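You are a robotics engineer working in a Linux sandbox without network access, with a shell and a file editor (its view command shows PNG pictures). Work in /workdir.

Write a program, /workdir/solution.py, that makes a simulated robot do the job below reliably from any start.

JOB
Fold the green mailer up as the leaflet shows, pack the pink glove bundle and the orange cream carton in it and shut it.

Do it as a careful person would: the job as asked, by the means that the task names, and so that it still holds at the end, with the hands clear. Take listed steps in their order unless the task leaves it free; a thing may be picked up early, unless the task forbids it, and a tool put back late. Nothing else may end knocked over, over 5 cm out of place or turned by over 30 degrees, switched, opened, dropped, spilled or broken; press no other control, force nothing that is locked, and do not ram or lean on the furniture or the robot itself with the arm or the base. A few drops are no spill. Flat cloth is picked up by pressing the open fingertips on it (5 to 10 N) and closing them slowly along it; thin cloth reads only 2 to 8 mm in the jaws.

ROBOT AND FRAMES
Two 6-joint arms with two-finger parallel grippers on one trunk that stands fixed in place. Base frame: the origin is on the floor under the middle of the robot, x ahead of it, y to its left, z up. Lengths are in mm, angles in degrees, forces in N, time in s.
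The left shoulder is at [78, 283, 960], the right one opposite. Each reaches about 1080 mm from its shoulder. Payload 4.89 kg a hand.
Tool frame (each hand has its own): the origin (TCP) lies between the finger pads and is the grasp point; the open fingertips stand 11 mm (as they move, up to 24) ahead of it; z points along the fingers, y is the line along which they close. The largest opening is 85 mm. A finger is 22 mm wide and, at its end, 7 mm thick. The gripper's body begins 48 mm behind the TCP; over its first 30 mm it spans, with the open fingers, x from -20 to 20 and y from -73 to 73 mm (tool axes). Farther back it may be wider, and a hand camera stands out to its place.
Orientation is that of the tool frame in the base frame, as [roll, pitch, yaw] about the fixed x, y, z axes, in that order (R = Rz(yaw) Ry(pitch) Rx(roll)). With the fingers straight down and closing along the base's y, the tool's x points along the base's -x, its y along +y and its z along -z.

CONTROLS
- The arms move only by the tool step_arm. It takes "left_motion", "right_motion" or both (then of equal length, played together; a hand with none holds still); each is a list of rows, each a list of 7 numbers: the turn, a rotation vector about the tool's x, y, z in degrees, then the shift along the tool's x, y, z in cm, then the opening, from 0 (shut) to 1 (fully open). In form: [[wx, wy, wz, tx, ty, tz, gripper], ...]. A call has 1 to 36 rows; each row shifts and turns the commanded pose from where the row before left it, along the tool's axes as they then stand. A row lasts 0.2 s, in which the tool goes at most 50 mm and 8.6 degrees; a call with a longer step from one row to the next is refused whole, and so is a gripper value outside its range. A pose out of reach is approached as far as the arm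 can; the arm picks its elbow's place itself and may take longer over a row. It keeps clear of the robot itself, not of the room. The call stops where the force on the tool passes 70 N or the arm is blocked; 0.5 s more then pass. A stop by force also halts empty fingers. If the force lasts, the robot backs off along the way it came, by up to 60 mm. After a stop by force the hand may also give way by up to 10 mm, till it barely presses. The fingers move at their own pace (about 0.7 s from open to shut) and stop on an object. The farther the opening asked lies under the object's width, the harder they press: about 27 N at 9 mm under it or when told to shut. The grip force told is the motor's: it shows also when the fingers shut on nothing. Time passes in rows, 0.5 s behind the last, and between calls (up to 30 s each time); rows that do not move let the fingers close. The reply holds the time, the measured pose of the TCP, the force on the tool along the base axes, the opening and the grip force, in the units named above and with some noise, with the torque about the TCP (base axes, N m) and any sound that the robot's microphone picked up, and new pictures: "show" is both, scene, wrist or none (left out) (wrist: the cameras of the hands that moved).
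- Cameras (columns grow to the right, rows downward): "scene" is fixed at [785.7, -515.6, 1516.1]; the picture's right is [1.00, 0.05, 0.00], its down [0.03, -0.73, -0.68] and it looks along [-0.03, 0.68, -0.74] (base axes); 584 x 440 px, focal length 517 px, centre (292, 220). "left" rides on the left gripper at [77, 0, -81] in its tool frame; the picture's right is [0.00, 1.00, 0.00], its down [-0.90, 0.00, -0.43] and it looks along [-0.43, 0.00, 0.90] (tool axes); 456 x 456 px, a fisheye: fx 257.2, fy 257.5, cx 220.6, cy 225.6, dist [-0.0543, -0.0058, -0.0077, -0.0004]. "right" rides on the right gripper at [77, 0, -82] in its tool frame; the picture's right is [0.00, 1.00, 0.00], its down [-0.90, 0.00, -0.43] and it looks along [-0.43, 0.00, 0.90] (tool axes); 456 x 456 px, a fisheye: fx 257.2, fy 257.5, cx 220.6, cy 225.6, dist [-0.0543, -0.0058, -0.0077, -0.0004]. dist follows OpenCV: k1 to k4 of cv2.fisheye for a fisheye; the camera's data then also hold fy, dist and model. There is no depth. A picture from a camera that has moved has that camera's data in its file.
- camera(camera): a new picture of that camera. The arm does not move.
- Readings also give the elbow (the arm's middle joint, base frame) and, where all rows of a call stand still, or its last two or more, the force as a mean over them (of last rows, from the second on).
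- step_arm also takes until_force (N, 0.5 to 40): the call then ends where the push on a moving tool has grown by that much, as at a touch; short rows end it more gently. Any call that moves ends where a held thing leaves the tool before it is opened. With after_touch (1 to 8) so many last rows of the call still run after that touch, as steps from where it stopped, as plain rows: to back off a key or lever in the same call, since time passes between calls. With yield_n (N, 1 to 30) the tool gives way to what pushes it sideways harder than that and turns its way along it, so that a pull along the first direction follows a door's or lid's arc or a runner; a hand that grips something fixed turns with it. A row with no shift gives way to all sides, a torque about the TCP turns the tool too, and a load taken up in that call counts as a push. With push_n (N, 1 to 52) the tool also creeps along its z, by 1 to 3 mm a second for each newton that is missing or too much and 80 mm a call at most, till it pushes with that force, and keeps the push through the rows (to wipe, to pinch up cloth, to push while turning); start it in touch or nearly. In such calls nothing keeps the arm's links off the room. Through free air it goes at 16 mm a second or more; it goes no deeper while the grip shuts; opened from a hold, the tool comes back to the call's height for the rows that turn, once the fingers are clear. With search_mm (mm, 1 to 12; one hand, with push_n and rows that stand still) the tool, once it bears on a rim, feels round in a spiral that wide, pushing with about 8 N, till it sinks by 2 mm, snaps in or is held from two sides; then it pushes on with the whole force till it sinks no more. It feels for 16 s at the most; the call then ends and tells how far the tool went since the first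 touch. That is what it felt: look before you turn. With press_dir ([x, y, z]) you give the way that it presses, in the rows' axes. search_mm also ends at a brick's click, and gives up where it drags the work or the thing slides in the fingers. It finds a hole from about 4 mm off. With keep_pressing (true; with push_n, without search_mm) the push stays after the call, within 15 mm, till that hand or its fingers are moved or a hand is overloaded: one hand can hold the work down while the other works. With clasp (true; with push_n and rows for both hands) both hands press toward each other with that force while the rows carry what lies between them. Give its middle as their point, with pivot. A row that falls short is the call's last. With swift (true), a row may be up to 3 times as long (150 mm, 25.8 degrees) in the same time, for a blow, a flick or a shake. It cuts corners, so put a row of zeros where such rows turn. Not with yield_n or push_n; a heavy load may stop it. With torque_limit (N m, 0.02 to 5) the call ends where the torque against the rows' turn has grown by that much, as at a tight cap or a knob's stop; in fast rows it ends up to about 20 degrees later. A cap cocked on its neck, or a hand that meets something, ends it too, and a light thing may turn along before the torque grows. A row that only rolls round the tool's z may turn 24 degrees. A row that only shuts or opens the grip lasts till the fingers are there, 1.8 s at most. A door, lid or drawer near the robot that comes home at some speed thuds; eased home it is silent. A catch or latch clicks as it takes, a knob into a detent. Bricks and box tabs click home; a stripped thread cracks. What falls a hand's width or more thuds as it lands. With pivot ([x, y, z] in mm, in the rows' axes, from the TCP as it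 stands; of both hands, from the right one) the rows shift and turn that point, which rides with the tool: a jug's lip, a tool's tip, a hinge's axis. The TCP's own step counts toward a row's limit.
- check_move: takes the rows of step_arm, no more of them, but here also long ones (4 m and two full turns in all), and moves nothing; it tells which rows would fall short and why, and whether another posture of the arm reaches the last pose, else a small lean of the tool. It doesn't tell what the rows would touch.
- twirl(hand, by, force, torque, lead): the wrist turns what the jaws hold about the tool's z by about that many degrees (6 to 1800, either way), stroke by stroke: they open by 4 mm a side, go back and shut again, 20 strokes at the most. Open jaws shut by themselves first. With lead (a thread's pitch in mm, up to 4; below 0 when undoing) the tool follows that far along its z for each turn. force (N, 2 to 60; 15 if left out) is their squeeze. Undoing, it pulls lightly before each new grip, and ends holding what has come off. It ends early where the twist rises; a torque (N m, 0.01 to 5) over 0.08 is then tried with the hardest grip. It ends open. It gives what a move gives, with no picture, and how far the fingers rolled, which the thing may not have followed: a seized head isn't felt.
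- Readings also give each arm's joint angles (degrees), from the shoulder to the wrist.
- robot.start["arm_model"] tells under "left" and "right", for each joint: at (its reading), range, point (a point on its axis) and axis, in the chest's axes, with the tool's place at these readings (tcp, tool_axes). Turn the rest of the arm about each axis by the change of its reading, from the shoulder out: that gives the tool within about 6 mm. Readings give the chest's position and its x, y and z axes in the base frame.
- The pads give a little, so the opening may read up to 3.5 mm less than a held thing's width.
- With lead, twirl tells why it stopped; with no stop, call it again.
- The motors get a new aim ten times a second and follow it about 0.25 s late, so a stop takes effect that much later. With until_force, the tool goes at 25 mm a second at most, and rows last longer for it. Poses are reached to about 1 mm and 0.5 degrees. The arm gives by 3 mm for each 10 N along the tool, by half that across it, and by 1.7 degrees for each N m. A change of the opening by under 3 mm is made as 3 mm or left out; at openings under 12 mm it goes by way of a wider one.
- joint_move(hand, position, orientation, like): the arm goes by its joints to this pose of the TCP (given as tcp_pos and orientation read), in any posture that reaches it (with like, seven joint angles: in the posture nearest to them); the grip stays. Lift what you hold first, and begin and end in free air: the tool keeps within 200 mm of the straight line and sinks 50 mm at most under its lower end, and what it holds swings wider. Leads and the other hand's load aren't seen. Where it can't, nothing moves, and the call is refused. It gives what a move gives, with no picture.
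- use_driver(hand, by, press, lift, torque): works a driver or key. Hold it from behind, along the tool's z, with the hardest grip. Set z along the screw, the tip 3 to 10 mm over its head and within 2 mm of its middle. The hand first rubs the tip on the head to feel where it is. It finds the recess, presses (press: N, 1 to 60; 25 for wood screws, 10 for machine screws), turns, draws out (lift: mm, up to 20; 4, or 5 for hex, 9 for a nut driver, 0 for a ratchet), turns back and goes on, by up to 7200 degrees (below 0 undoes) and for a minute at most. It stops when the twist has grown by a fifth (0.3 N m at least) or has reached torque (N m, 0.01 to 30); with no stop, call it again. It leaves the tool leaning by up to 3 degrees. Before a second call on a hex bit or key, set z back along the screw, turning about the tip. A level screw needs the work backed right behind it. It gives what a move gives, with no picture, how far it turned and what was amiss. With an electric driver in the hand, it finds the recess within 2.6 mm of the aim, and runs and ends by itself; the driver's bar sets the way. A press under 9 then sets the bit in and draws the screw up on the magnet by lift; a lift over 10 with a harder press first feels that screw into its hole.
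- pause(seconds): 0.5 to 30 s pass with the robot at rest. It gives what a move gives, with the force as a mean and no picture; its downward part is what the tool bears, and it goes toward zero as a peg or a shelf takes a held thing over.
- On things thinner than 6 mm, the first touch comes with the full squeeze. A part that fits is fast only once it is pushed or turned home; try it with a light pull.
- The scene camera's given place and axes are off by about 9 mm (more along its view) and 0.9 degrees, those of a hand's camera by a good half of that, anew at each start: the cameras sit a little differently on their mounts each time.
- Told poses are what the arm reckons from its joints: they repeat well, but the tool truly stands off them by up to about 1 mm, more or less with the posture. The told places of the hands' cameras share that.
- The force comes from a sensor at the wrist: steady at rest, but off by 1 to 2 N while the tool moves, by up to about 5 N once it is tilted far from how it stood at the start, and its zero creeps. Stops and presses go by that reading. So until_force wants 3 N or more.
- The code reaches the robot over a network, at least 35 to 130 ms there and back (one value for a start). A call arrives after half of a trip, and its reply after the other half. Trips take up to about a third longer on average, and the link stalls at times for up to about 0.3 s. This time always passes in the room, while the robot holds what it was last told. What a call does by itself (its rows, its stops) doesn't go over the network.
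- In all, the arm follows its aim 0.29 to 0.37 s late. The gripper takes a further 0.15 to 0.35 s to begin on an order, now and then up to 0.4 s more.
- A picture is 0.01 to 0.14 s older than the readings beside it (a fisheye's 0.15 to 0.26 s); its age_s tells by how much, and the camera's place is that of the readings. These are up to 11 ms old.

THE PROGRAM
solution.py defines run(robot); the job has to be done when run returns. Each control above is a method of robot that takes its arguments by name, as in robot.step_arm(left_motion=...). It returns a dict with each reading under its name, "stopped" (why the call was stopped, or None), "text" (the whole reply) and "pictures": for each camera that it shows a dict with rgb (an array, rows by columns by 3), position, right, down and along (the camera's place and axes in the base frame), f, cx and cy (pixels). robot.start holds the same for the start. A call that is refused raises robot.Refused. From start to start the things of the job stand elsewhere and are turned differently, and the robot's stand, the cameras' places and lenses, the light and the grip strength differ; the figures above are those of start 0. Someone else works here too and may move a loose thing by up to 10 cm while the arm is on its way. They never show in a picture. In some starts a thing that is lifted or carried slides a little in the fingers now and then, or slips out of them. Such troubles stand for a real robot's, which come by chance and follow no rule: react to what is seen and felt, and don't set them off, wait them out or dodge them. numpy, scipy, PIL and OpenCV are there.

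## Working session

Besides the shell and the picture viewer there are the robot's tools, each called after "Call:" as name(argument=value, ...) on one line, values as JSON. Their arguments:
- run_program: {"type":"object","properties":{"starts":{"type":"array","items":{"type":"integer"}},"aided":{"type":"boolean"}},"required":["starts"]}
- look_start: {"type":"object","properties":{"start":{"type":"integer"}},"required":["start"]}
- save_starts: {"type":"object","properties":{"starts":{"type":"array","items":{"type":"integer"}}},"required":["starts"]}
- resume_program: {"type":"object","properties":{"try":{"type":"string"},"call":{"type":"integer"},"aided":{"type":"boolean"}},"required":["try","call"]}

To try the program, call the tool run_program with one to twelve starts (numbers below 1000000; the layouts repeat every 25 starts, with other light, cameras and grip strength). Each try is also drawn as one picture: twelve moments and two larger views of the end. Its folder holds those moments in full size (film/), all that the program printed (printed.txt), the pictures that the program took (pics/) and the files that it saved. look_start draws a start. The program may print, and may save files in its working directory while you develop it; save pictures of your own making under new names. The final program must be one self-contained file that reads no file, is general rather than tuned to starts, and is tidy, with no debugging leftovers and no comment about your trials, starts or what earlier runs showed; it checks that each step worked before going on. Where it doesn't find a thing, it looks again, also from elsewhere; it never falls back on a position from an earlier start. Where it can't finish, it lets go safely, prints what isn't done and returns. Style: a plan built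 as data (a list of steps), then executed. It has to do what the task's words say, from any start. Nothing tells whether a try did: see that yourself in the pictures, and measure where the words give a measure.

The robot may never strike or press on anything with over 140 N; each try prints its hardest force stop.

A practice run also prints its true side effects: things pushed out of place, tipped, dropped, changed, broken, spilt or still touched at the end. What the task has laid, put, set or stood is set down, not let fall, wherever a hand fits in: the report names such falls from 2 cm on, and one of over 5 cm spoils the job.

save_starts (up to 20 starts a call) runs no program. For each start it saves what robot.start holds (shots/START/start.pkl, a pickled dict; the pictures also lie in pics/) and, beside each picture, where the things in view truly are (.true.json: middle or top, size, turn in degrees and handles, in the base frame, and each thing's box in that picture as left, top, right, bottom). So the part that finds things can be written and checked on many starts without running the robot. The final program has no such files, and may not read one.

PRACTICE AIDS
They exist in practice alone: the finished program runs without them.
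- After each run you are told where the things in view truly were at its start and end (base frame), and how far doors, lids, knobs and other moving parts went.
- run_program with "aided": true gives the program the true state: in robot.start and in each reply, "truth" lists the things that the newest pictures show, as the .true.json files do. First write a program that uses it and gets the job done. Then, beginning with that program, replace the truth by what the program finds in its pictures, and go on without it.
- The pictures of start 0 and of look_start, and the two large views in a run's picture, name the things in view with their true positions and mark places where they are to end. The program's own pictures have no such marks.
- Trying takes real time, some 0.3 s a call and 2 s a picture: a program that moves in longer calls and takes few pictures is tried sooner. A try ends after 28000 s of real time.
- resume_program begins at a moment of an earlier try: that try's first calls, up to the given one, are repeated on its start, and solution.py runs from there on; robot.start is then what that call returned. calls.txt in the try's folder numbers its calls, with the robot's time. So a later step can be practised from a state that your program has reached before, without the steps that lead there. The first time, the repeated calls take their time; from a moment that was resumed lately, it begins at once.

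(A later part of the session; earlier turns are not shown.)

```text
truly, at the start (base frame, mm): green mailer middle [628.0, 78.0, 731.0], turned -20.0 degrees; pink glove bundle middle [904.0, -176.0, 743.0], turned -37.0 degrees; green mailer inside top [629.0, 82.0, 733.0], turned -20.0 degrees; orange cream carton middle [988.0, -64.0, 743.0], turned -37.0 degrees; green mailer tuck flap middle [715.0, 320.0, 731.0], turned to -0.0 degrees (shut 90.0, open 0.0); green mailer lid middle [687.0, 242.0, 731.0], turned to -0.0 degrees (shut 90.0, open 0.0); green mailer left lid wing middle [593.0, 277.0, 731.0], turned to 0.0 degrees (shut 90.0, open 0.0); green mailer right lid wing middle [781.0, 209.0, 731.0], turned to 0.0 degrees (shut 90.0, open 0.0); green mailer right front ear middle [702.0, -40.0, 731.0], turned to -0.0 degrees (shut 90.0, open 0.0); green mailer back wall middle [658.0, 161.0, 731.0], turned to -0.0 degrees (shut 90.0, open 0.0); green mailer left back ear middle [554.0, 197.0, 731.0], turned to 0.0 degrees (shut 90.0, open 0.0); green mailer front wall middle [598.0, -4.0, 731.0], turned to 0.0 degrees (shut 90.0, open 0.0); green mailer right back ear middle [761.0, 122.0, 731.0], turned to 0.0 degrees (shut 90.0, open 0.0); green mailer right wall top middle [773.0, 26.0, 731.0], turned to 0.0 degrees (shut 90.0, open 0.0); green mailer right inner wall middle [806.0, 14.0, 731.0], turned to 0.0 degrees (shut 90.0, open 0.0); green mailer right outer wall middle [741.0, 38.0, 731.0], turned to -0.0 degrees (shut 90.0, open 0.0)
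truly, at the end (base frame, mm): green mailer left wall top middle [642.0, 235.0, 794.0], turned to 93.0 degrees (shut 90.0, open 0.0); green mailer right wall top middle [637.0, 64.0, 794.0], turned to 93.2 degrees (shut 90.0, open 0.0); green mailer left outer wall middle [642.0, 238.0, 763.0], turned to 89.6 degrees (shut 90.0, open 0.0); green mailer right outer wall middle [637.0, 61.0, 763.0], turned to 89.6 degrees (shut 90.0, open 0.0); green mailer left lid wing middle [643.0, 226.0, 769.0], turned to 91.4 degrees (shut 90.0, open 0.0); green mailer left inner wall middle [642.0, 231.0, 763.0], turned to 86.3 degrees (shut 90.0, open 0.0); green mailer right lid wing middle [638.0, 74.0, 769.0], turned to 92.8 degrees (shut 90.0, open 0.0); green mailer right inner wall middle [637.0, 68.0, 763.0], turned to 86.2 degrees (shut 90.0, open 0.0); green mailer lid middle [640.0, 150.0, 792.0], turned to 91.2 degrees (shut 90.0, open 0.0); green mailer front wall middle [583.0, 151.0, 763.0], turned to 89.3 degrees (shut 90.0, open 0.0); green mailer back wall middle [695.0, 148.0, 763.0], turned to 91.1 degrees (shut 90.0, open 0.0); small blue tray middle [946.0, -120.0, 734.0], turned -37.0 degrees; mailer leaflet middle [1059.0, 380.0, 863.0], turned -45.0 degrees
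truly, parts that move: green mailer tuck flap turns from 90 (shut) to 0 (open) degrees: -0 at the start, -0.1 to 113.1 on the way, 88.4 at the end; green mailer lid turns from 90 (shut) to 0 (open) degrees: -0 at the start, -45.7 to 91.2 on the way, 91.2 at the end; green mailer left lid wing turns from 90 (shut) to 0 (open) degrees: 0 at the start, 0 to 153.5 on the way, 91.4 at the end; green mailer right lid wing turns from 90 (shut) to 0 (open) degrees: 0 at the start, -0.5 to 155.6 on the way, 92.8 at the end; green mailer right front ear turns from 90 (shut) to 0 (open) degrees: -0 at the start, -21.4 to 157.8 on the way, 89.5 at the end; green mailer back wall turns from 90 (shut) to 0 (open) degrees: -0 at the start, -0 to 135.9 on the way, 91.1 at the end; green mailer left back ear turns from 90 (shut) to 0 (open) degrees: 0 at the start, -2 to 155.5 on the way, 89.5 at the end; green mailer front wall turns from 90 (shut) to 0 (open) degrees: 0 at the start, 0 to 144.1 on the way, 89.3 at the end
The mailer is folded, packed and shut.

start 11060: the program ran to its end; ended at 851 s after 426 calls; force stops 0; side effects: none; picture: runs/044_start11060/film.png
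truly, at the start (base frame, mm): green mailer middle [491.0, -284.0, 731.0], turned -139.0 degrees; pink glove bundle middle [490.0, -647.0, 743.0], turned 168.0 degrees; green mailer inside top [493.0, -287.0, 733.0], turned -139.0 degrees; orange cream carton middle [460.0, -784.0, 743.0], turned 168.0 degrees; stock card middle [240.0, -967.0, 851.0], turned -176.0 degrees; rubber stamp middle [280.0, -1167.0, 889.0], turned 180.0 degrees; green mailer left inner wall middle [634.0, -160.0, 731.0], turned to 0.0 degrees (shut 90.0, open 0.0); green mailer left front ear middle [517.0, -146.0, 731.0], turned to -0.0 degrees (shut 90.0, open 0.0); green mailer left wall top middle [608.0, -183.0, 731.0], turned to 0.0 degrees (shut 90.0, open 0.0); green mailer left outer wall middle [581.0, -206.0, 731.0], turned to -0.0 degrees (shut 90.0, open 0.0); dust cloth middle [-67.0, -999.0, 851.0], its own corners [[54.0, -882.0, 851.0], [-184.0, -886.0, 852.0], [-183.0, -1107.0, 851.0], [55.0, -1104.0, 851.0]], 100% lying open; green mailer left back ear middle [630.0, -278.0, 731.0], turned to 0.0 degrees (shut 90.0, open 0.0); green mailer front wall middle [433.0, -217.0, 731.0], turned to 0.0 degrees (shut 90.0, open 0.0); top chest drawer middle [-50.0, -1013.0, 724.0], slid to 0.0 (shut 0.0, open 313.0); green mailer left lid wing middle [681.0, -351.0, 731.0], turned to 0.0 degrees (shut 90.0, open 0.0); green mailer back wall middle [548.0, -351.0, 731.0], turned to -0.0 degrees (shut 90.0, open 0.0)
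truly, at the end (base frame, mm): green mailer right wall top middle [506.0, -89.0, 794.0], turned to 92.9 degrees (shut 90.0, open 0.0); green mailer left wall top middle [508.0, 82.0, 794.0], turned to 93.1 degrees (shut 90.0, open 0.0); green mailer right outer wall middle [506.0, -92.0, 763.0], turned to 89.6 degrees (shut 90.0, open 0.0); green mailer left outer wall middle [508.0, 85.0, 763.0], turned to 89.6 degrees (shut 90.0, open 0.0); green mailer right lid wing middle [507.0, -79.0, 769.0], turned to 93.3 degrees (shut 90.0, open 0.0); green mailer left lid wing middle [509.0, 73.0, 769.0], turned to 91.8 degrees (shut 90.0, open 0.0); green mailer right inner wall middle [506.0, -85.0, 763.0], turned to 86.5 degrees (shut 90.0, open 0.0); green mailer left inner wall middle [508.0, 78.0, 763.0], turned to 86.2 degrees (shut 90.0, open 0.0); green mailer lid middle [507.0, -3.0, 792.0], turned to 91.2 degrees (shut 90.0, open 0.0); green mailer front wall middle [450.0, -3.0, 763.0], turned to 89.3 degrees (shut 90.0, open 0.0); green mailer back wall middle [563.0, -4.0, 763.0], turned to 91.1 degrees (shut 90.0, open 0.0)
truly, parts that move: green mailer left inner wall turns from 90 (shut) to 0 (open) degrees: 0 at the start, 0 to 110.5 on the way, 86.2 at the end; green mailer left front ear turns from 90 (shut) to 0 (open) degrees: -0 at the start, -19.2 to 156.5 on the way, 90 at the end; green mailer left wall top turns from 90 (shut) to 0 (open) degrees: 0 at the start, 0 to 94.6 on the way, 93.1 at the end; green mailer left outer wall turns from 90 (shut) to 0 (open) degrees: -0 at the start, -0 to 90.6 on the way, 89.6 at the end; green mailer left back ear turns from 90 (shut) to 0 (open) degrees: 0 at the start, -0.6 to 156.9 on the way, 90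 at the end; green mailer front wall turns from 90 (shut) to 0 (open) degrees: 0 at the start, 0 to 143.3 on the way, 89.3 at the end; top chest drawer slides from 0 (shut) to 313 (open) mm: 0 at the start, 0 to 0 on the way, 0 at the end; green mailer left lid wing turns from 90 (shut) to 0 (open) degrees: 0 at the start, 0 to 153.9 on the way, 91.8 at the end
The mailer is folded, packed and shut.

start 12086: the program ran to its end; ended at 877 s after 436 calls; force stops 0; side effects: none; picture: runs/044_start12086/film.png
truly, at the start (base frame, mm): green mailer middle [660.0, 149.0, 731.0], turned -62.0 degrees; pink glove bundle middle [916.0, -117.0, 743.0], turned -38.0 degrees; green mailer inside top [663.0, 151.0, 733.0], turned -62.0 degrees; orange cream carton middle [1003.0, -7.0, 743.0], turned -38.0 degrees; green mailer left back ear middle [684.0, 287.0, 731.0], turned to 0.0 degrees (shut 90.0, open 0.0); green mailer left inner wall middle [570.0, 316.0, 731.0], turned to 0.0 degrees (shut 90.0, open 0.0); green mailer left lid wing middle [766.0, 320.0, 731.0], turned to 0.0 degrees (shut 90.0, open 0.0); dust cloth middle [730.0, -683.0, 851.0], its own corners [[733.0, -516.0, 851.0], [567.0, -686.0, 852.0], [724.0, -842.0, 851.0], [890.0, -672.0, 851.0]], 100% lying open; green mailer left wall top middle [587.0, 286.0, 731.0], turned to 0.0 degrees (shut 90.0, open 0.0); green mailer left outer wall middle [603.0, 255.0, 731.0], turned to -0.0 degrees (shut 90.0, open 0.0); green mailer lid middle [813.0, 232.0, 731.0], turned to -0.0 degrees (shut 90.0, open 0.0); green mailer back wall middle [737.0, 191.0, 731.0], turned to -0.0 degrees (shut 90.0, open 0.0); green mailer left front ear middle [531.0, 205.0, 731.0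], turned to -0.0 degrees (shut 90.0, open 0.0); green mailer tuck flap middle [886.0, 271.0, 731.0], turned to -0.0 degrees (shut 90.0, open 0.0); top chest drawer middle [752.0, -681.0, 724.0], slid to 0.0 (shut 0.0, open 313.0)
truly, at the end (base frame, mm): green mailer right wall top middle [656.0, 81.0, 794.0], turned to 91.5 degrees (shut 90.0, open 0.0); green mailer left wall top middle [662.0, 251.0, 794.0], turned to 93.2 degrees (shut 90.0, open 0.0); green mailer right outer wall middle [656.0, 77.0, 763.0], turned to 89.6 degrees (shut 90.0, open 0.0); green mailer left outer wall middle [662.0, 254.0, 763.0], turned to 89.6 degrees (shut 90.0, open 0.0); green mailer right lid wing middle [658.0, 90.0, 769.0], turned to 92.1 degrees (shut 90.0, open 0.0); green mailer left lid wing middle [662.0, 242.0, 769.0], turned to 91.5 degrees (shut 90.0, open 0.0); green mailer right inner wall middle [657.0, 85.0, 763.0], turned to 87.8 degrees (shut 90.0, open 0.0); green mailer left inner wall middle [662.0, 247.0, 763.0], turned to 86.2 degrees (shut 90.0, open 0.0); green mailer lid middle [659.0, 166.0, 792.0], turned to 91.2 degrees (shut 90.0, open 0.0); green mailer front wall middle [602.0, 168.0, 763.0], turned to 89.3 degrees (shut 90.0, open 0.0); green mailer back wall middle [715.0, 164.0, 763.0], turned to 91.1 degrees (shut 90.0, open 0.0); small blue tray middle [960.0, -62.0, 734.0], turned -38.0 degrees
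truly, parts that move: green mailer left back ear turns from 90 (shut) to 0 (open) degrees: 0 at the start, -2 to 155.4 on the way, 89.5 at the end; green mailer left inner wall turns from 90 (shut) to 0 (open) degrees: 0 at the start, 0 to 110.3 on the way, 86.2 at the end; green mailer left lid wing turns from 90 (shut) to 0 (open) degrees: 0 at the start, 0 to 153.5 on the way, 91.5 at the end; green mailer left wall top turns from 90 (shut) to 0 (open) degrees: 0 at the start, 0 to 96.9 on the way, 93.2 at the end; green mailer left outer wall turns from 90 (shut) to 0 (open) degrees: -0 at the start, -0 to 90.5 on the way, 89.6 at the end; green mailer lid turns from 90 (shut) to 0 (open) degrees: -0 at the start, -46.4 to 91.3 on the way, 91.2 at the end; green mailer back wall turns from 90 (shut) to 0 (open) degrees: -0 at the start, -0 to 135.9 on the way, 91.1 at the end; green mailer left front ear turns from 90 (shut) to 0 (open) degrees: -0 at the start, -19.1 to 154.6 on the way, 89.5 at the end
The mailer is folded, packed and shut.
```

```bash
cd /workdir; python3 - <<'E'
import glob,re,numpy as np,cv2
from PIL import Image,ImageDraw
ds=sorted(glob.glob('runs/044_*'),key=lambda d:int(d.split('start')[1]))
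W=Image.new('RGB',(6*250,4*250))
for i,d in enumerate(ds):
    for j,(cam,k) in enumerate((('right',-4),('right',-1))):
        f=sorted(glob.glob(d+f'/pics/*_{cam}.png'))[k]
        im=Image.open(f).convert('RGB').crop((70,0,370,300)).resize((250,250)).point(lambda v:min(255,int(255*(v/255)**0.7)))
        ImageDraw.Draw(im).text((3,238),d.split('start')[1]+(' before' if j==0 else ' end'),fill='yellow')
        W.paste(im,((2*i+j)%6*250,(2*i+j)//6*250))
W.save('tmp/m044.png')
E
```

```text
(no output)
```

View /workdir/tmp/m044.png

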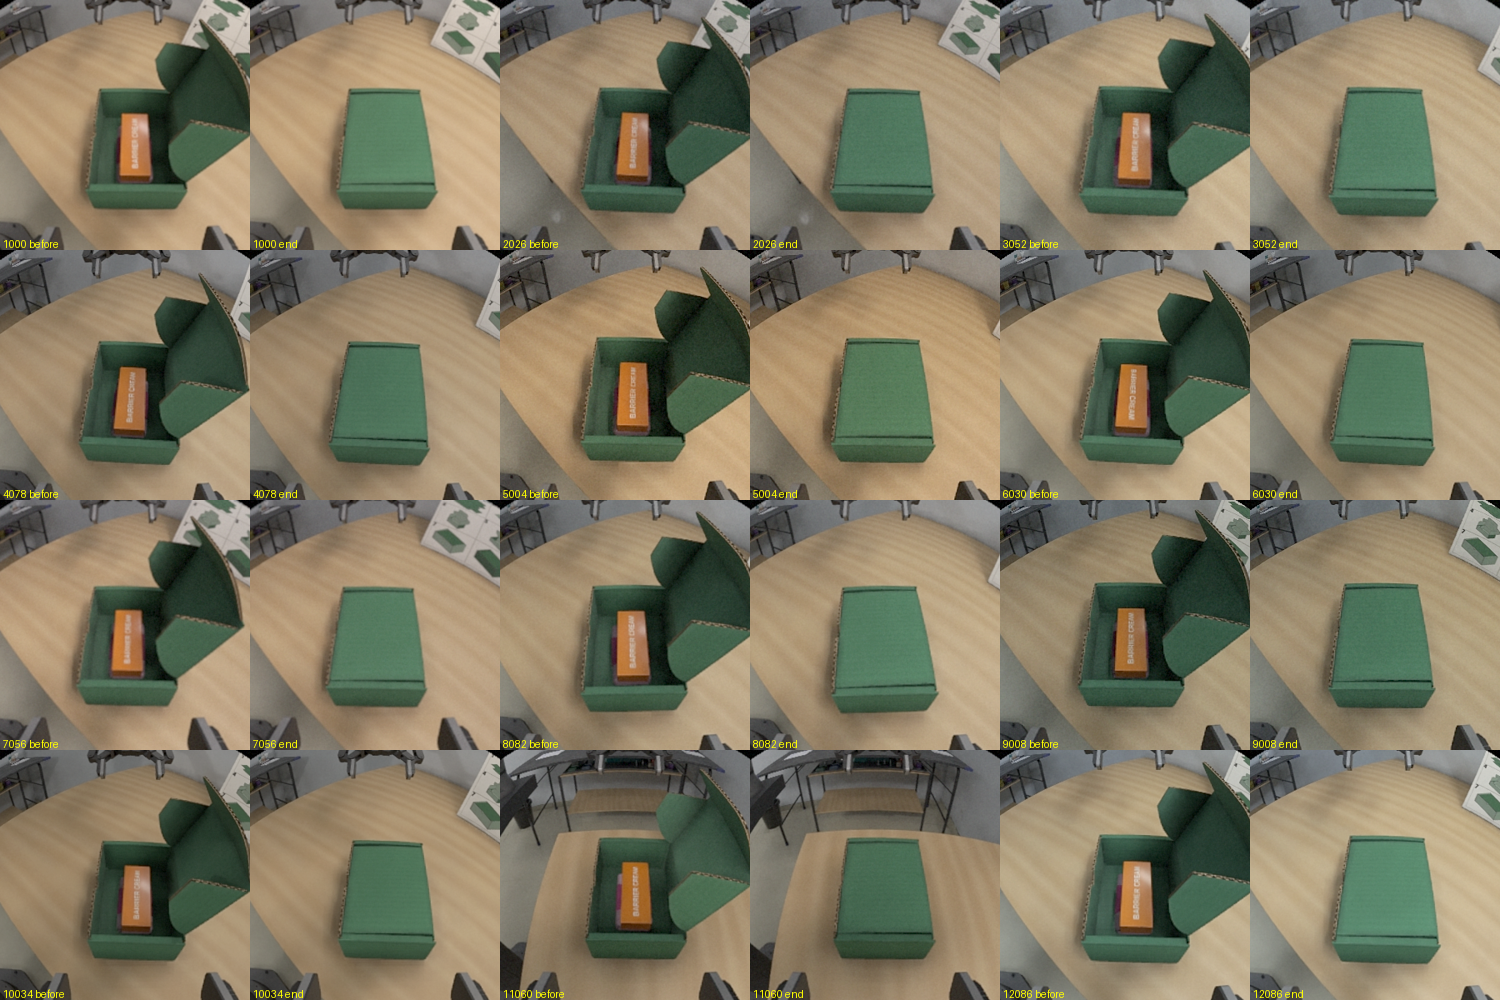

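Call:
run_program(starts=[13012,14038,15064,16090,17016,18042,19068,20094,21020,22046,23072,24098])

```text
start 13012: the program ran to its end; ended at 840 s after 433 calls; force stops 0; side effects: none; picture: runs/045_start13012/film.png
truly, at the start (base frame, mm): green mailer middle [513.0, -313.0, 731.0], turned -106.0 degrees; pink glove bundle middle [510.0, -646.0, 743.0], turned -89.0 degrees; green mailer inside top [517.0, -314.0, 733.0], turned -106.0 degrees; orange cream carton middle [650.0, -645.0, 743.0], turned -89.0 degrees; green mailer right inner wall middle [461.0, -494.0, 731.0], turned to 0.0 degrees (shut 90.0, open 0.0); small blue tray middle [580.0, -645.0, 734.0], turned -89.0 degrees; green mailer left front ear middle [460.0, -183.0, 731.0], turned to -0.0 degrees (shut 90.0, open 0.0); green mailer left inner wall middle [565.0, -131.0, 731.0], turned to 0.0 degrees (shut 90.0, open 0.0); green mailer left wall top middle [555.0, -164.0, 731.0], turned to 0.0 degrees (shut 90.0, open 0.0); green mailer right wall top middle [470.0, -462.0, 731.0], turned to 0.0 degrees (shut 90.0, open 0.0); green mailer left outer wall middle [546.0, -197.0, 731.0], turned to -0.0 degrees (shut 90.0, open 0.0); green mailer right outer wall middle [480.0, -428.0, 731.0], turned to -0.0 degrees (shut 90.0, open 0.0); green mailer right back ear middle [566.0, -442.0, 731.0], turned to 0.0 degrees (shut 90.0, open 0.0); green mailer front wall middle [428.0, -289.0, 731.0], turned to 0.0 degrees (shut 90.0, open 0.0); green mailer right front ear middle [399.0, -395.0, 731.0], turned to -0.0 degrees (shut 90.0, open 0.0); green mailer left back ear middle [626.0, -231.0, 731.0], turned to 0.0 degrees (shut 90.0, open 0.0)
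truly, at the end (base frame, mm): green mailer right wall top middle [568.0, -99.0, 794.0], turned to 93.1 degrees (shut 90.0, open 0.0); green mailer left wall top middle [568.0, 72.0, 794.0], turned to 93.1 degrees (shut 90.0, open 0.0); green mailer right outer wall middle [568.0, -102.0, 763.0], turned to 89.6 degrees (shut 90.0, open 0.0); green mailer left outer wall middle [568.0, 75.0, 763.0], turned to 89.6 degrees (shut 90.0, open 0.0); green mailer right lid wing middle [569.0, -88.0, 769.0], turned to 95.2 degrees (shut 90.0, open 0.0); green mailer right inner wall middle [568.0, -95.0, 763.0], turned to 86.2 degrees (shut 90.0, open 0.0); green mailer left lid wing middle [569.0, 63.0, 769.0], turned to 92.1 degrees (shut 90.0, open 0.0); green mailer left inner wall middle [568.0, 68.0, 763.0], turned to 86.3 degrees (shut 90.0, open 0.0); green mailer lid middle [569.0, -14.0, 792.0], turned to 91.2 degrees (shut 90.0, open 0.0); green mailer front wall middle [511.0, -13.0, 763.0], turned to 89.3 degrees (shut 90.0, open 0.0); green mailer back wall middle [624.0, -14.0, 763.0], turned to 91.0 degrees (shut 90.0, open 0.0)
truly, parts that move: green mailer right inner wall turns from 90 (shut) to 0 (open) degrees: 0 at the start, 0 to 108.9 on the way, 86.2 at the end; green mailer left front ear turns from 90 (shut) to 0 (open) degrees: -0 at the start, -19.1 to 155.4 on the way, 90 at the end; green mailer left inner wall turns from 90 (shut) to 0 (open) degrees: 0 at the start, 0 to 110 on the way, 86.3 at the end; green mailer left wall top turns from 90 (shut) to 0 (open) degrees: 0 at the start, 0 to 94.7 on the way, 93.1 at the end; green mailer right wall top turns from 90 (shut) to 0 (open) degrees: 0 at the start, 0 to 98.6 on the way, 93.1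 at the end; green mailer left outer wall turns from 90 (shut) to 0 (open) degrees: -0 at the start, -0 to 90.6 on the way, 89.6 at the end; green mailer right outer wall turns from 90 (shut) to 0 (open) degrees: -0 at the start, -0 to 90.5 on the way, 89.6 at the end; green mailer right back ear turns from 90 (shut) to 0 (open) degrees: 0 at the start, -1.5 to 163.8 on the way, 89.5 at the end
The mailer is folded, packed and shut.

start 14038: the program ran to its end; ended at 862 s after 459 calls; force stops 0; side effects: none; picture: runs/045_start14038/film.png
truly, at the start (base frame, mm): green mailer middle [686.0, 46.0, 731.0], turned -14.0 degrees; pink glove bundle middle [880.0, -217.0, 743.0], turned -45.0 degrees; green mailer inside top [686.0, 50.0, 733.0], turned -14.0 degrees; orange cream carton middle [979.0, -118.0, 743.0], turned -45.0 degrees; green mailer tuck flap middle [746.0, 296.0, 731.0], turned to -0.0 degrees (shut 90.0, open 0.0); green mailer left lid wing middle [629.0, 240.0, 731.0], turned to 0.0 degrees (shut 90.0, open 0.0); green mailer lid middle [727.0, 216.0, 731.0], turned to -0.0 degrees (shut 90.0, open 0.0); green mailer right lid wing middle [824.0, 193.0, 731.0], turned to 0.0 degrees (shut 90.0, open 0.0); green mailer left back ear middle [599.0, 156.0, 731.0], turned to 0.0 degrees (shut 90.0, open 0.0); green mailer back wall middle [706.0, 132.0, 731.0], turned to -0.0 degrees (shut 90.0, open 0.0); stock card middle [924.0, -585.0, 851.0], turned -131.0 degrees; green mailer right back ear middle [813.0, 105.0, 731.0], turned to 0.0 degrees (shut 90.0, open 0.0); green mailer left outer wall middle [569.0, 74.0, 731.0], turned to -0.0 degrees (shut 90.0, open 0.0); green mailer left wall top middle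 [535.0, 83.0, 731.0], turned to 0.0 degrees (shut 90.0, open 0.0); green mailer left inner wall middle [502.0, 91.0, 731.0], turned to 0.0 degrees (shut 90.0, open 0.0); green mailer right outer wall middle [802.0, 18.0, 731.0], turned to -0.0 degrees (shut 90.0, open 0.0)
truly, at the end (base frame, mm): green mailer left wall top middle [601.0, 198.0, 794.0], turned to 92.9 degrees (shut 90.0, open 0.0); green mailer right wall top middle [602.0, 27.0, 794.0], turned to 92.8 degrees (shut 90.0, open 0.0); green mailer left outer wall middle [601.0, 201.0, 763.0], turned to 89.6 degrees (shut 90.0, open 0.0); green mailer right outer wall middle [602.0, 24.0, 763.0], turned to 89.6 degrees (shut 90.0, open 0.0); green mailer left lid wing middle [602.0, 189.0, 769.0], turned to 91.2 degrees (shut 90.0, open 0.0); green mailer right lid wing middle [603.0, 37.0, 769.0], turned to 92.4 degrees (shut 90.0, open 0.0); green mailer left inner wall middle [601.0, 194.0, 763.0], turned to 86.4 degrees (shut 90.0, open 0.0); green mailer right inner wall middle [602.0, 31.0, 763.0], turned to 86.5 degrees (shut 90.0, open 0.0); green mailer lid middle [602.0, 113.0, 792.0], turned to 91.2 degrees (shut 90.0, open 0.0); green mailer front wall middle [544.0, 112.0, 763.0], turned to 89.3 degrees (shut 90.0, open 0.0); green mailer back wall middle [657.0, 113.0, 763.0], turned to 91.1 degrees (shut 90.0, open 0.0); small blue tray middle [929.0, -167.0, 734.0], turned -45.0 degrees
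truly, parts that move: green mailer tuck flap turns from 90 (shut) to 0 (open) degrees: -0 at the start, -0.1 to 111 on the way, 88.3 at the end; green mailer left lid wing turns from 90 (shut) to 0 (open) degrees: 0 at the start, 0 to 153 on the way, 91.2 at the end; green mailer lid turns from 90 (shut) to 0 (open) degrees: -0 at the start, -44.7 to 91.2 on the way, 91.2 at the end; green mailer right lid wing turns from 90 (shut) to 0 (open) degrees: 0 at the start, -1 to 155 on the way, 92.4 at the end; green mailer left back ear turns from 90 (shut) to 0 (open) degrees: 0 at the start, -1.3 to 150.6 on the way, 89.5 at the end; green mailer back wall turns from 90 (shut) to 0 (open) degrees: -0 at the start, -0 to 135.3 on the way, 91.1 at the end; green mailer right back ear turns from 90 (shut) to 0 (open) degrees: 0 at the start, -1.3 to 156.6 on the way, 89.5 at the end; green mailer left outer wall turns from 90 (shut) to 0 (open) degrees: -0 at the start, -0 to 90.5 on the way, 89.6 at the end
The mailer is folded, packed and shut.

start 15064: the program ran to its end; ended at 876 s after 445 calls; force stops 0; side effects: none; picture: runs/045_start15064/film.png
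truly, at the start (base frame, mm): green mailer middle [692.0, 109.0, 731.0], turned -53.0 degrees; pink glove bundle middle [896.0, -92.0, 743.0], turned -47.0 degrees; green mailer inside top [696.0, 112.0, 733.0], turned -53.0 degrees; orange cream carton middle [998.0, 5.0, 743.0], turned -47.0 degrees; green mailer left inner wall middle [580.0, 261.0, 731.0], turned to 0.0 degrees (shut 90.0, open 0.0); green mailer left wall top middle [600.0, 234.0, 731.0], turned to 0.0 degrees (shut 90.0, open 0.0); green mailer right front ear middle [688.0, -31.0, 731.0], turned to -0.0 degrees (shut 90.0, open 0.0); green mailer left outer wall middle [621.0, 206.0, 731.0], turned to -0.0 degrees (shut 90.0, open 0.0); green mailer left back ear middle [697.0, 249.0, 731.0], turned to 0.0 degrees (shut 90.0, open 0.0); green mailer front wall middle [622.0, 57.0, 731.0], turned to 0.0 degrees (shut 90.0, open 0.0); green mailer left front ear middle [557.0, 146.0, 731.0], turned to -0.0 degrees (shut 90.0, open 0.0); green mailer left lid wing middle [773.0, 294.0, 731.0], turned to 0.0 degrees (shut 90.0, open 0.0); green mailer right outer wall middle [764.0, 13.0, 731.0], turned to -0.0 degrees (shut 90.0, open 0.0); green mailer right wall top middle [785.0, -15.0, 731.0], turned to 0.0 degrees (shut 90.0, open 0.0); green mailer right inner wall middle [805.0, -43.0, 731.0], turned to 0.0 degrees (shut 90.0, open 0.0); green mailer back wall middle [763.0, 162.0, 731.0], turned to -0.0 degrees (shut 90.0, open 0.0)
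truly, at the end (base frame, mm): green mailer right wall top middle [659.0, 75.0, 794.0], turned to 93.2 degrees (shut 90.0, open 0.0); green mailer left wall top middle [662.0, 245.0, 794.0], turned to 93.3 degrees (shut 90.0, open 0.0); green mailer left outer wall middle [662.0, 248.0, 763.0], turned to 89.6 degrees (shut 90.0, open 0.0); green mailer right outer wall middle [659.0, 71.0, 763.0], turned to 89.6 degrees (shut 90.0, open 0.0); green mailer left lid wing middle [662.0, 236.0, 769.0], turned to 91.8 degrees (shut 90.0, open 0.0); green mailer right lid wing middle [661.0, 84.0, 769.0], turned to 93.8 degrees (shut 90.0, open 0.0); green mailer left inner wall middle [661.0, 241.0, 763.0], turned to 86.0 degrees (shut 90.0, open 0.0); green mailer right inner wall middle [659.0, 78.0, 763.0], turned to 86.2 degrees (shut 90.0, open 0.0); green mailer lid middle [661.0, 160.0, 792.0], turned to 91.3 degrees (shut 90.0, open 0.0); green mailer front wall middle [604.0, 160.0, 763.0], turned to 89.3 degrees (shut 90.0, open 0.0); green mailer back wall middle [716.0, 159.0, 763.0], turned to 91.0 degrees (shut 90.0, open 0.0); small blue tray middle [947.0, -44.0, 734.0], turned -47.0 degrees; mailer leaflet middle [1054.0, 473.0, 863.0], turned -52.0 degrees
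truly, parts that move: green mailer left inner wall turns from 90 (shut) to 0 (open) degrees: 0 at the start, 0 to 109.6 on the way, 86 at the end; green mailer left wall top turns from 90 (shut) to 0 (open) degrees: 0 at the start, 0 to 97.8 on the way, 93.3 at the end; green mailer right front ear turns from 90 (shut) to 0 (open) degrees: -0 at the start, -21.6 to 159.3 on the way, 89.5 at the end; green mailer left outer wall turns from 90 (shut) to 0 (open) degrees: -0 at the start, -0 to 90.5 on the way, 89.6 at the end; green mailer left back ear turns from 90 (shut) to 0 (open) degrees: 0 at the start, -2 to 155.5 on the way, 89.5 at the end; green mailer front wall turns from 90 (shut) to 0 (open) degrees: 0 at the start, 0 to 144.2 on the way, 89.3 at the end; green mailer left front ear turns from 90 (shut) to 0 (open) degrees: -0 at the start, -21.6 to 157.8 on the way, 89.5 at the end; green mailer left lid wing turns from 90 (shut) to 0 (open) degrees: 0 at the start, 0 to 154 on the way, 91.8 at the end
The mailer is folded, packed and shut.

start 16090: the program ran to its end; ended at 857 s after 434 calls; force stops 0; side effects: none; picture: runs/045_start16090/film.png
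truly, at the start (base frame, mm): green mailer middle [658.0, 117.0, 731.0], turned -70.0 degrees; pink glove bundle middle [875.0, -170.0, 743.0], turned -111.0 degrees; green mailer inside top [662.0, 118.0, 733.0], turned -70.0 degrees; orange cream carton middle [1005.0, -221.0, 743.0], turned -111.0 degrees; green mailer left inner wall middle [595.0, 295.0, 731.0], turned to 0.0 degrees (shut 90.0, open 0.0); green mailer left wall top middle [606.0, 263.0, 731.0], turned to 0.0 degrees (shut 90.0, open 0.0); green mailer left outer wall middle [618.0, 230.0, 731.0], turned to -0.0 degrees (shut 90.0, open 0.0); stock card middle [959.0, -550.0, 851.0], turned -131.0 degrees; green mailer left front ear middle [540.0, 191.0, 731.0], turned to -0.0 degrees (shut 90.0, open 0.0); green mailer left back ear middle [703.0, 250.0, 731.0], turned to 0.0 degrees (shut 90.0, open 0.0); green mailer front wall middle [575.0, 88.0, 731.0], turned to 0.0 degrees (shut 90.0, open 0.0); small blue tray middle [940.0, -196.0, 734.0], turned -111.0 degrees; green mailer back wall middle [741.0, 146.0, 731.0], turned to -0.0 degrees (shut 90.0, open 0.0); green mailer left lid wing middle [789.0, 270.0, 731.0], turned to 0.0 degrees (shut 90.0, open 0.0); green mailer right inner wall middle [721.0, -61.0, 731.0], turned to 0.0 degrees (shut 90.0, open 0.0); green mailer right wall top middle [710.0, -29.0, 731.0], turned to 0.0 degrees (shut 90.0, open 0.0)
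truly, at the end (base frame, mm): green mailer right wall top middle [627.0, 62.0, 794.0], turned to 92.1 degrees (shut 90.0, open 0.0); green mailer left wall top middle [636.0, 232.0, 794.0], turned to 92.9 degrees (shut 90.0, open 0.0); green mailer right outer wall middle [627.0, 58.0, 763.0], turned to 89.6 degrees (shut 90.0, open 0.0); green mailer left outer wall middle [637.0, 235.0, 763.0], turned to 89.6 degrees (shut 90.0, open 0.0); green mailer right lid wing middle [629.0, 71.0, 769.0], turned to 91.5 degrees (shut 90.0, open 0.0); green mailer left lid wing middle [637.0, 224.0, 769.0], turned to 90.2 degrees (shut 90.0, open 0.0); green mailer right inner wall middle [628.0, 66.0, 763.0], turned to 87.2 degrees (shut 90.0, open 0.0); green mailer left inner wall middle [636.0, 228.0, 763.0], turned to 86.5 degrees (shut 90.0, open 0.0); green mailer lid middle [632.0, 147.0, 792.0], turned to 91.2 degrees (shut 90.0, open 0.0); green mailer front wall middle [575.0, 150.0, 763.0], turned to 89.3 degrees (shut 90.0, open 0.0); green mailer back wall middle [688.0, 144.0, 763.0], turned to 91.1 degrees (shut 90.0, open 0.0); small blue tray middle [940.0, -196.0, 734.0], turned -111.0 degrees
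truly, parts that move: green mailer left inner wall turns from 90 (shut) to 0 (open) degrees: 0 at the start, 0 to 110.7 on the way, 86.5 at the end; green mailer left wall top turns from 90 (shut) to 0 (open) degrees: 0 at the start, 0 to 96.3 on the way, 92.9 at the end; green mailer left outer wall turns from 90 (shut) to 0 (open) degrees: -0 at the start, -0 to 90.5 on the way, 89.6 at the end; green mailer left front ear turns from 90 (shut) to 0 (open) degrees: -0 at the start, -18.6 to 157.6 on the way, 89.5 at the end; green mailer left back ear turns from 90 (shut) to 0 (open) degrees: 0 at the start, -2 to 152.7 on the way, 89.5 at the end; green mailer front wall turns from 90 (shut) to 0 (open) degrees: 0 at the start, 0 to 143 on the way, 89.3 at the end; green mailer back wall turns from 90 (shut) to 0 (open) degrees: -0 at the start, -0 to 135.9 on the way, 91.1 at the end; green mailer left lid wing turns from 90 (shut) to 0 (open) degrees: 0 at the start, -0.3 to 151.3 on the way, 90.2 at the end
The mailer is folded, packed and shut.

start 17016: the program ran to its end; ended at 892 s after 453 calls; force stops 0; side effects: none; picture: runs/045_start17016/film.png
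truly, at the start (base frame, mm): green mailer middle [737.0, 233.0, 731.0], turned -57.0 degrees; pink glove bundle middle [921.0, -48.0, 743.0], turned -44.0 degrees; green mailer inside top [740.0, 235.0, 733.0], turned -57.0 degrees; orange cream carton middle [1017.0, 53.0, 743.0], turned -44.0 degrees; green mailer left inner wall middle [635.0, 392.0, 731.0], turned to 0.0 degrees (shut 90.0, open 0.0); green mailer left wall top middle [653.0, 364.0, 731.0], turned to 0.0 degrees (shut 90.0, open 0.0); green mailer left outer wall middle [672.0, 334.0, 731.0], turned to -0.0 degrees (shut 90.0, open 0.0); green mailer left back ear middle [750.0, 373.0, 731.0], turned to 0.0 degrees (shut 90.0, open 0.0); green mailer left front ear middle [604.0, 279.0, 731.0], turned to -0.0 degrees (shut 90.0, open 0.0); green mailer left lid wing middle [830.0, 412.0, 731.0], turned to 0.0 degrees (shut 90.0, open 0.0); green mailer back wall middle [811.0, 281.0, 731.0], turned to -0.0 degrees (shut 90.0, open 0.0); green mailer front wall middle [663.0, 186.0, 731.0], turned to 0.0 degrees (shut 90.0, open 0.0); green mailer lid middle [884.0, 327.0, 731.0], turned to -0.0 degrees (shut 90.0, open 0.0); green mailer tuck flap middle [953.0, 372.0, 731.0], turned to -0.0 degrees (shut 90.0, open 0.0); green mailer right back ear middle [869.0, 187.0, 731.0], turned to 0.0 degrees (shut 90.0, open 0.0); mailer leaflet middle [1014.0, 537.0, 863.0], turned -47.0 degrees
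truly, at the end (base frame, mm): green mailer right wall top middle [673.0, 93.0, 794.0], turned to 92.0 degrees (shut 90.0, open 0.0); green mailer left wall top middle [672.0, 264.0, 794.0], turned to 92.8 degrees (shut 90.0, open 0.0); green mailer right outer wall middle [673.0, 90.0, 763.0], turned to 89.6 degrees (shut 90.0, open 0.0); green mailer left outer wall middle [672.0, 267.0, 763.0], turned to 89.6 degrees (shut 90.0, open 0.0); green mailer left lid wing middle [673.0, 255.0, 769.0], turned to 90.6 degrees (shut 90.0, open 0.0); green mailer right lid wing middle [674.0, 103.0, 769.0], turned to 93.8 degrees (shut 90.0, open 0.0); green mailer right inner wall middle [673.0, 97.0, 763.0], turned to 87.3 degrees (shut 90.0, open 0.0); green mailer left inner wall middle [672.0, 260.0, 763.0], turned to 86.6 degrees (shut 90.0, open 0.0); green mailer lid middle [673.0, 178.0, 792.0], turned to 91.2 degrees (shut 90.0, open 0.0); green mailer front wall middle [616.0, 178.0, 763.0], turned to 89.3 degrees (shut 90.0, open 0.0); green mailer back wall middle [729.0, 179.0, 763.0], turned to 91.1 degrees (shut 90.0, open 0.0); small blue tray middle [969.0, 2.0, 734.0], turned -44.0 degrees; mailer leaflet middle [1014.0, 537.0, 863.0], turned -47.0 degrees
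truly, parts that move: green mailer left inner wall turns from 90 (shut) to 0 (open) degrees: 0 at the start, 0 to 109.3 on the way, 86.6 at the end; green mailer left wall top turns from 90 (shut) to 0 (open) degrees: 0 at the start, 0 to 98.5 on the way, 92.8 at the end; green mailer left outer wall turns from 90 (shut) to 0 (open) degrees: -0 at the start, -0 to 90.5 on the way, 89.6 at the end; green mailer left back ear turns from 90 (shut) to 0 (open) degrees: 0 at the start, -2.2 to 151.8 on the way, 89.5 at the end; green mailer left front ear turns from 90 (shut) to 0 (open) degrees: -0 at the start, -24.3 to 156.2 on the way, 89.5 at the end; green mailer left lid wing turns from 90 (shut) to 0 (open) degrees: 0 at the start, 0 to 152.1 on the way, 90.6 at the end; green mailer back wall turns from 90 (shut) to 0 (open) degrees: -0 at the start, -0 to 136.1 on the way, 91.1 at the end; green mailer front wall turns from 90 (shut) to 0 (open) degrees: 0 at the start, 0 to 145.1 on the way, 89.3 at the end
The mailer is folded, packed and shut.

start 18042: the program ran to its end; ended at 959 s after 478 calls; force stops 0; side effects: none; picture: runs/045_start18042/film.png
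truly, at the start (base frame, mm): green mailer middle [740.0, 288.0, 731.0], turned -47.0 degrees; pink glove bundle middle [915.0, 31.0, 743.0], turned -45.0 degrees; green mailer inside top [743.0, 291.0, 733.0], turned -47.0 degrees; orange cream carton middle [1014.0, 130.0, 743.0], turned -45.0 degrees; green mailer left wall top middle [634.0, 401.0, 731.0], turned to 0.0 degrees (shut 90.0, open 0.0); green mailer left inner wall middle [611.0, 426.0, 731.0], turned to 0.0 degrees (shut 90.0, open 0.0); green mailer left outer wall middle [658.0, 375.0, 731.0], turned to -0.0 degrees (shut 90.0, open 0.0); green mailer left front ear middle [601.0, 309.0, 731.0], turned to -0.0 degrees (shut 90.0, open 0.0); green mailer left back ear middle [728.0, 427.0, 731.0], turned to 0.0 degrees (shut 90.0, open 0.0); green mailer front wall middle [676.0, 228.0, 731.0], turned to 0.0 degrees (shut 90.0, open 0.0); green mailer back wall middle [804.0, 348.0, 731.0], turned to -0.0 degrees (shut 90.0, open 0.0); green mailer left lid wing middle [799.0, 480.0, 731.0], turned to 0.0 degrees (shut 90.0, open 0.0); green mailer lid middle [867.0, 407.0, 731.0], turned to -0.0 degrees (shut 90.0, open 0.0); green mailer right front ear middle [752.0, 148.0, 731.0], turned to -0.0 degrees (shut 90.0, open 0.0); green mailer right outer wall middle [822.0, 200.0, 731.0], turned to -0.0 degrees (shut 90.0, open 0.0); green mailer right back ear middle [878.0, 267.0, 731.0], turned to 0.0 degrees (shut 90.0, open 0.0)
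truly, at the end (base frame, mm): green mailer right wall top middle [660.0, 170.0, 794.0], turned to 91.4 degrees (shut 90.0, open 0.0); green mailer left wall top middle [667.0, 340.0, 794.0], turned to 93.2 degrees (shut 90.0, open 0.0); green mailer right outer wall middle [660.0, 166.0, 763.0], turned to 89.6 degrees (shut 90.0, open 0.0); green mailer left outer wall middle [667.0, 343.0, 763.0], turned to 89.6 degrees (shut 90.0, open 0.0); green mailer right lid wing middle [661.0, 179.0, 769.0], turned to 91.6 degrees (shut 90.0, open 0.0); green mailer left lid wing middle [668.0, 332.0, 769.0], turned to 89.0 degrees (shut 90.0, open 0.0); green mailer right inner wall middle [660.0, 174.0, 763.0], turned to 87.9 degrees (shut 90.0, open 0.0); green mailer left inner wall middle [667.0, 336.0, 763.0], turned to 86.1 degrees (shut 90.0, open 0.0); green mailer lid middle [664.0, 255.0, 792.0], turned to 91.2 degrees (shut 90.0, open 0.0); green mailer front wall middle [607.0, 257.0, 763.0], turned to 89.3 degrees (shut 90.0, open 0.0); green mailer back wall middle [719.0, 253.0, 763.0], turned to 91.0 degrees (shut 90.0, open 0.0); small blue tray middle [931.0, 60.0, 734.0], turned -45.0 degrees
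truly, parts that move: green mailer left wall top turns from 90 (shut) to 0 (open) degrees: 0 at the start, 0 to 96.5 on the way, 93.2 at the end; green mailer left inner wall turns from 90 (shut) to 0 (open) degrees: 0 at the start, 0 to 102.8 on the way, 86.1 at the end; green mailer left outer wall turns from 90 (shut) to 0 (open) degrees: -0 at the start, -0 to 90.5 on the way, 89.6 at the end; green mailer left front ear turns from 90 (shut) to 0 (open) degrees: -0 at the start, -20.6 to 157.7 on the way, 89.5 at the end; green mailer left back ear turns from 90 (shut) to 0 (open) degrees: 0 at the start, -1.6 to 154.9 on the way, 89.5 at the end; green mailer front wall turns from 90 (shut) to 0 (open) degrees: 0 at the start, 0 to 143.8 on the way, 89.3 at the end; green mailer back wall turns from 90 (shut) to 0 (open) degrees: -0 at the start, -0 to 135.5 on the way, 91 at the end; green mailer left lid wing turns from 90 (shut) to 0 (open) degrees: 0 at the start, 0 to 147.9 on the way, 89 at the end
The mailer is folded, packed and shut.

start 19068: the program ran to its end; ended at 839 s after 429 calls; force stops 0; side effects: none; picture: runs/045_start19068/film.png
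truly, at the start (base frame, mm): green mailer middle [686.0, 81.0, 731.0], turned -49.0 degrees; pink glove bundle middle [914.0, -154.0, 743.0], turned -121.0 degrees; green mailer inside top [689.0, 83.0, 733.0], turned -49.0 degrees; orange cream carton middle [1033.0, -227.0, 743.0], turned -121.0 degrees; green mailer left back ear middle [679.0, 221.0, 731.0], turned to 0.0 degrees (shut 90.0, open 0.0); green mailer back wall middle [753.0, 139.0, 731.0], turned to -0.0 degrees (shut 90.0, open 0.0); green mailer left lid wing middle [752.0, 271.0, 731.0], turned to 0.0 degrees (shut 90.0, open 0.0); green mailer left outer wall middle [607.0, 171.0, 731.0], turned to -0.0 degrees (shut 90.0, open 0.0); green mailer lid middle [818.0, 195.0, 731.0], turned to -0.0 degrees (shut 90.0, open 0.0); green mailer left wall top middle [584.0, 198.0, 731.0], turned to 0.0 degrees (shut 90.0, open 0.0); green mailer left inner wall middle [562.0, 223.0, 731.0], turned to 0.0 degrees (shut 90.0, open 0.0); green mailer tuck flap middle [880.0, 249.0, 731.0], turned to -0.0 degrees (shut 90.0, open 0.0); green mailer left front ear middle [549.0, 107.0, 731.0], turned to -0.0 degrees (shut 90.0, open 0.0); green mailer right back ear middle [824.0, 55.0, 731.0], turned to 0.0 degrees (shut 90.0, open 0.0); green mailer right lid wing middle [884.0, 120.0, 731.0], turned to 0.0 degrees (shut 90.0, open 0.0); green mailer front wall middle [620.0, 23.0, 731.0], turned to 0.0 degrees (shut 90.0, open 0.0)
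truly, at the end (base frame, mm): green mailer right wall top middle [640.0, 58.0, 794.0], turned to 92.5 degrees (shut 90.0, open 0.0); green mailer left wall top middle [644.0, 228.0, 794.0], turned to 92.5 degrees (shut 90.0, open 0.0); green mailer right outer wall middle [640.0, 54.0, 763.0], turned to 89.6 degrees (shut 90.0, open 0.0); green mailer left outer wall middle [644.0, 231.0, 763.0], turned to 89.6 degrees (shut 90.0, open 0.0); green mailer right lid wing middle [641.0, 67.0, 769.0], turned to 92.8 degrees (shut 90.0, open 0.0); green mailer left lid wing middle [645.0, 220.0, 769.0], turned to 89.6 degrees (shut 90.0, open 0.0); green mailer right inner wall middle [640.0, 61.0, 763.0], turned to 86.8 degrees (shut 90.0, open 0.0); green mailer left inner wall middle [644.0, 224.0, 763.0], turned to 86.8 degrees (shut 90.0, open 0.0); green mailer lid middle [642.0, 143.0, 792.0], turned to 91.3 degrees (shut 90.0, open 0.0); green mailer front wall middle [585.0, 144.0, 763.0], turned to 89.3 degrees (shut 90.0, open 0.0); green mailer back wall middle [698.0, 142.0, 763.0], turned to 91.0 degrees (shut 90.0, open 0.0); small blue tray middle [973.0, -190.0, 734.0], turned -121.0 degrees
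truly, parts that move: green mailer left back ear turns from 90 (shut) to 0 (open) degrees: 0 at the start, -1.8 to 152.1 on the way, 89.5 at the end; green mailer back wall turns from 90 (shut) to 0 (open) degrees: -0 at the start, -0 to 135.8 on the way, 91 at the end; green mailer left lid wing turns from 90 (shut) to 0 (open) degrees: 0 at the start, -0.2 to 150.7 on the way, 89.6 at the end; green mailer left outer wall turns from 90 (shut) to 0 (open) degrees: -0 at the start, -0 to 90.4 on the way, 89.6 at the end; green mailer lid turns from 90 (shut) to 0 (open) degrees: -0 at the start, -43.9 to 91.3 on the way, 91.3 at the end; green mailer left wall top turns from 90 (shut) to 0 (open) degrees: 0 at the start, 0 to 96.5 on the way, 92.5 at the end; green mailer left inner wall turns from 90 (shut) to 0 (open) degrees: 0 at the start, 0 to 109.7 on the way, 86.8 at the end; green mailer tuck flap turns from 90 (shut) to 0 (open) degrees: -0 at the start, -0.1 to 112.7 on the way, 88.3 at the end
The mailer is folded, packed and shut.

start 20094: the program ran to its end; ended at 892 s after 439 calls; force stops 0; side effects: none; picture: runs/045_start20094/film.png
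truly, at the start (base frame, mm): green mailer middle [672.0, 123.0, 731.0], turned -43.0 degrees; pink glove bundle middle [915.0, -111.0, 743.0], turned -45.0 degrees; green mailer inside top [675.0, 126.0, 733.0], turned -43.0 degrees; orange cream carton middle [1014.0, -12.0, 743.0], turned -45.0 degrees; green mailer left lid wing middle [719.0, 319.0, 731.0], turned to 0.0 degrees (shut 90.0, open 0.0); green mailer right front ear middle [692.0, -15.0, 731.0], turned to -0.0 degrees (shut 90.0, open 0.0); green mailer left back ear middle [651.0, 262.0, 731.0], turned to 0.0 degrees (shut 90.0, open 0.0); green mailer front wall middle [612.0, 60.0, 731.0], turned to 0.0 degrees (shut 90.0, open 0.0); green mailer left inner wall middle [534.0, 253.0, 731.0], turned to 0.0 degrees (shut 90.0, open 0.0); green mailer left wall top middle [559.0, 230.0, 731.0], turned to 0.0 degrees (shut 90.0, open 0.0); green mailer lid middle [792.0, 250.0, 731.0], turned to -0.0 degrees (shut 90.0, open 0.0); green mailer left outer wall middle [585.0, 206.0, 731.0], turned to -0.0 degrees (shut 90.0, open 0.0); green mailer tuck flap middle [848.0, 310.0, 731.0], turned to -0.0 degrees (shut 90.0, open 0.0); green mailer back wall middle [732.0, 187.0, 731.0], turned to -0.0 degrees (shut 90.0, open 0.0); green mailer left front ear middle [532.0, 136.0, 731.0], turned to -0.0 degrees (shut 90.0, open 0.0); green mailer right outer wall middle [759.0, 41.0, 731.0], turned to -0.0 degrees (shut 90.0, open 0.0)
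truly, at the end (base frame, mm): green mailer right wall top middle [657.0, 75.0, 794.0], turned to 92.6 degrees (shut 90.0, open 0.0); green mailer left wall top middle [662.0, 245.0, 794.0], turned to 93.8 degrees (shut 90.0, open 0.0); green mailer right outer wall middle [656.0, 72.0, 763.0], turned to 89.6 degrees (shut 90.0, open 0.0); green mailer left outer wall middle [662.0, 249.0, 763.0], turned to 89.6 degrees (shut 90.0, open 0.0); green mailer right lid wing middle [658.0, 84.0, 769.0], turned to 92.5 degrees (shut 90.0, open 0.0); green mailer left lid wing middle [663.0, 237.0, 769.0], turned to 91.0 degrees (shut 90.0, open 0.0); green mailer right inner wall middle [657.0, 79.0, 763.0], turned to 86.7 degrees (shut 90.0, open 0.0); green mailer left inner wall middle [662.0, 242.0, 763.0], turned to 85.5 degrees (shut 90.0, open 0.0); green mailer lid middle [660.0, 160.0, 792.0], turned to 91.3 degrees (shut 90.0, open 0.0); green mailer tuck flap middle [605.0, 162.0, 762.0], turned to 88.3 degrees (shut 90.0, open 0.0); green mailer front wall middle [602.0, 162.0, 763.0], turned to 89.3 degrees (shut 90.0, open 0.0); green mailer back wall middle [715.0, 159.0, 763.0], turned to 91.0 degrees (shut 90.0, open 0.0); small blue tray middle [965.0, -61.0, 734.0], turned -45.0 degrees
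truly, parts that move: green mailer left lid wing turns from 90 (shut) to 0 (open) degrees: 0 at the start, 0 to 152.7 on the way, 91 at the end; green mailer right front ear turns from 90 (shut) to 0 (open) degrees: -0 at the start, -18.1 to 159.5 on the way, 89.5 at the end; green mailer left back ear turns from 90 (shut) to 0 (open) degrees: 0 at the start, -1.5 to 153.5 on the way, 89.5 at the end; green mailer front wall turns from 90 (shut) to 0 (open) degrees: 0 at the start, 0 to 142.8 on the way, 89.3 at the end; green mailer left inner wall turns from 90 (shut) to 0 (open) degrees: 0 at the start, 0 to 102.3 on the way, 85.5 at the end; green mailer left wall top turns from 90 (shut) to 0 (open) degrees: 0 at the start, 0 to 95 on the way, 93.8 at the end; green mailer lid turns from 90 (shut) to 0 (open) degrees: -0 at the start, -46.7 to 91.3 on the way, 91.3 at the end; green mailer left outer wall turns from 90 (shut) to 0 (open) degrees: -0 at the start, -0 to 90.6 on the way, 89.6 at the end
The mailer is folded, packed and shut.

start 21020: the program ran to its end; ended at 855 s after 434 calls; force stops 0; side effects: none; picture: runs/045_start21020/film.png
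truly, at the start (base frame, mm): green mailer middle [638.0, 139.0, 731.0], turned -63.0 degrees; pink glove bundle middle [899.0, -100.0, 743.0], turned -46.0 degrees; green mailer inside top [641.0, 140.0, 733.0], turned -63.0 degrees; orange cream carton middle [1000.0, -3.0, 743.0], turned -46.0 degrees; green mailer right inner wall middle [722.0, -30.0, 731.0], turned to 0.0 degrees (shut 90.0, open 0.0); green mailer right front ear middle [610.0, 2.0, 731.0], turned to -0.0 degrees (shut 90.0, open 0.0); green mailer right wall top middle [707.0, 0.0, 731.0], turned to 0.0 degrees (shut 90.0, open 0.0); green mailer left front ear middle [511.0, 198.0, 731.0], turned to -0.0 degrees (shut 90.0, open 0.0); green mailer right outer wall middle [691.0, 31.0, 731.0], turned to -0.0 degrees (shut 90.0, open 0.0); green mailer left wall top middle [568.0, 277.0, 731.0], turned to 0.0 degrees (shut 90.0, open 0.0); green mailer left outer wall middle [584.0, 246.0, 731.0], turned to -0.0 degrees (shut 90.0, open 0.0); green mailer left inner wall middle [553.0, 308.0, 731.0], turned to 0.0 degrees (shut 90.0, open 0.0); green mailer front wall middle [559.0, 99.0, 731.0], turned to 0.0 degrees (shut 90.0, open 0.0); green mailer left back ear middle [666.0, 276.0, 731.0], turned to 0.0 degrees (shut 90.0, open 0.0); green mailer right back ear middle [764.0, 79.0, 731.0], turned to 0.0 degrees (shut 90.0, open 0.0); green mailer back wall middle [716.0, 178.0, 731.0], turned to -0.0 degrees (shut 90.0, open 0.0)
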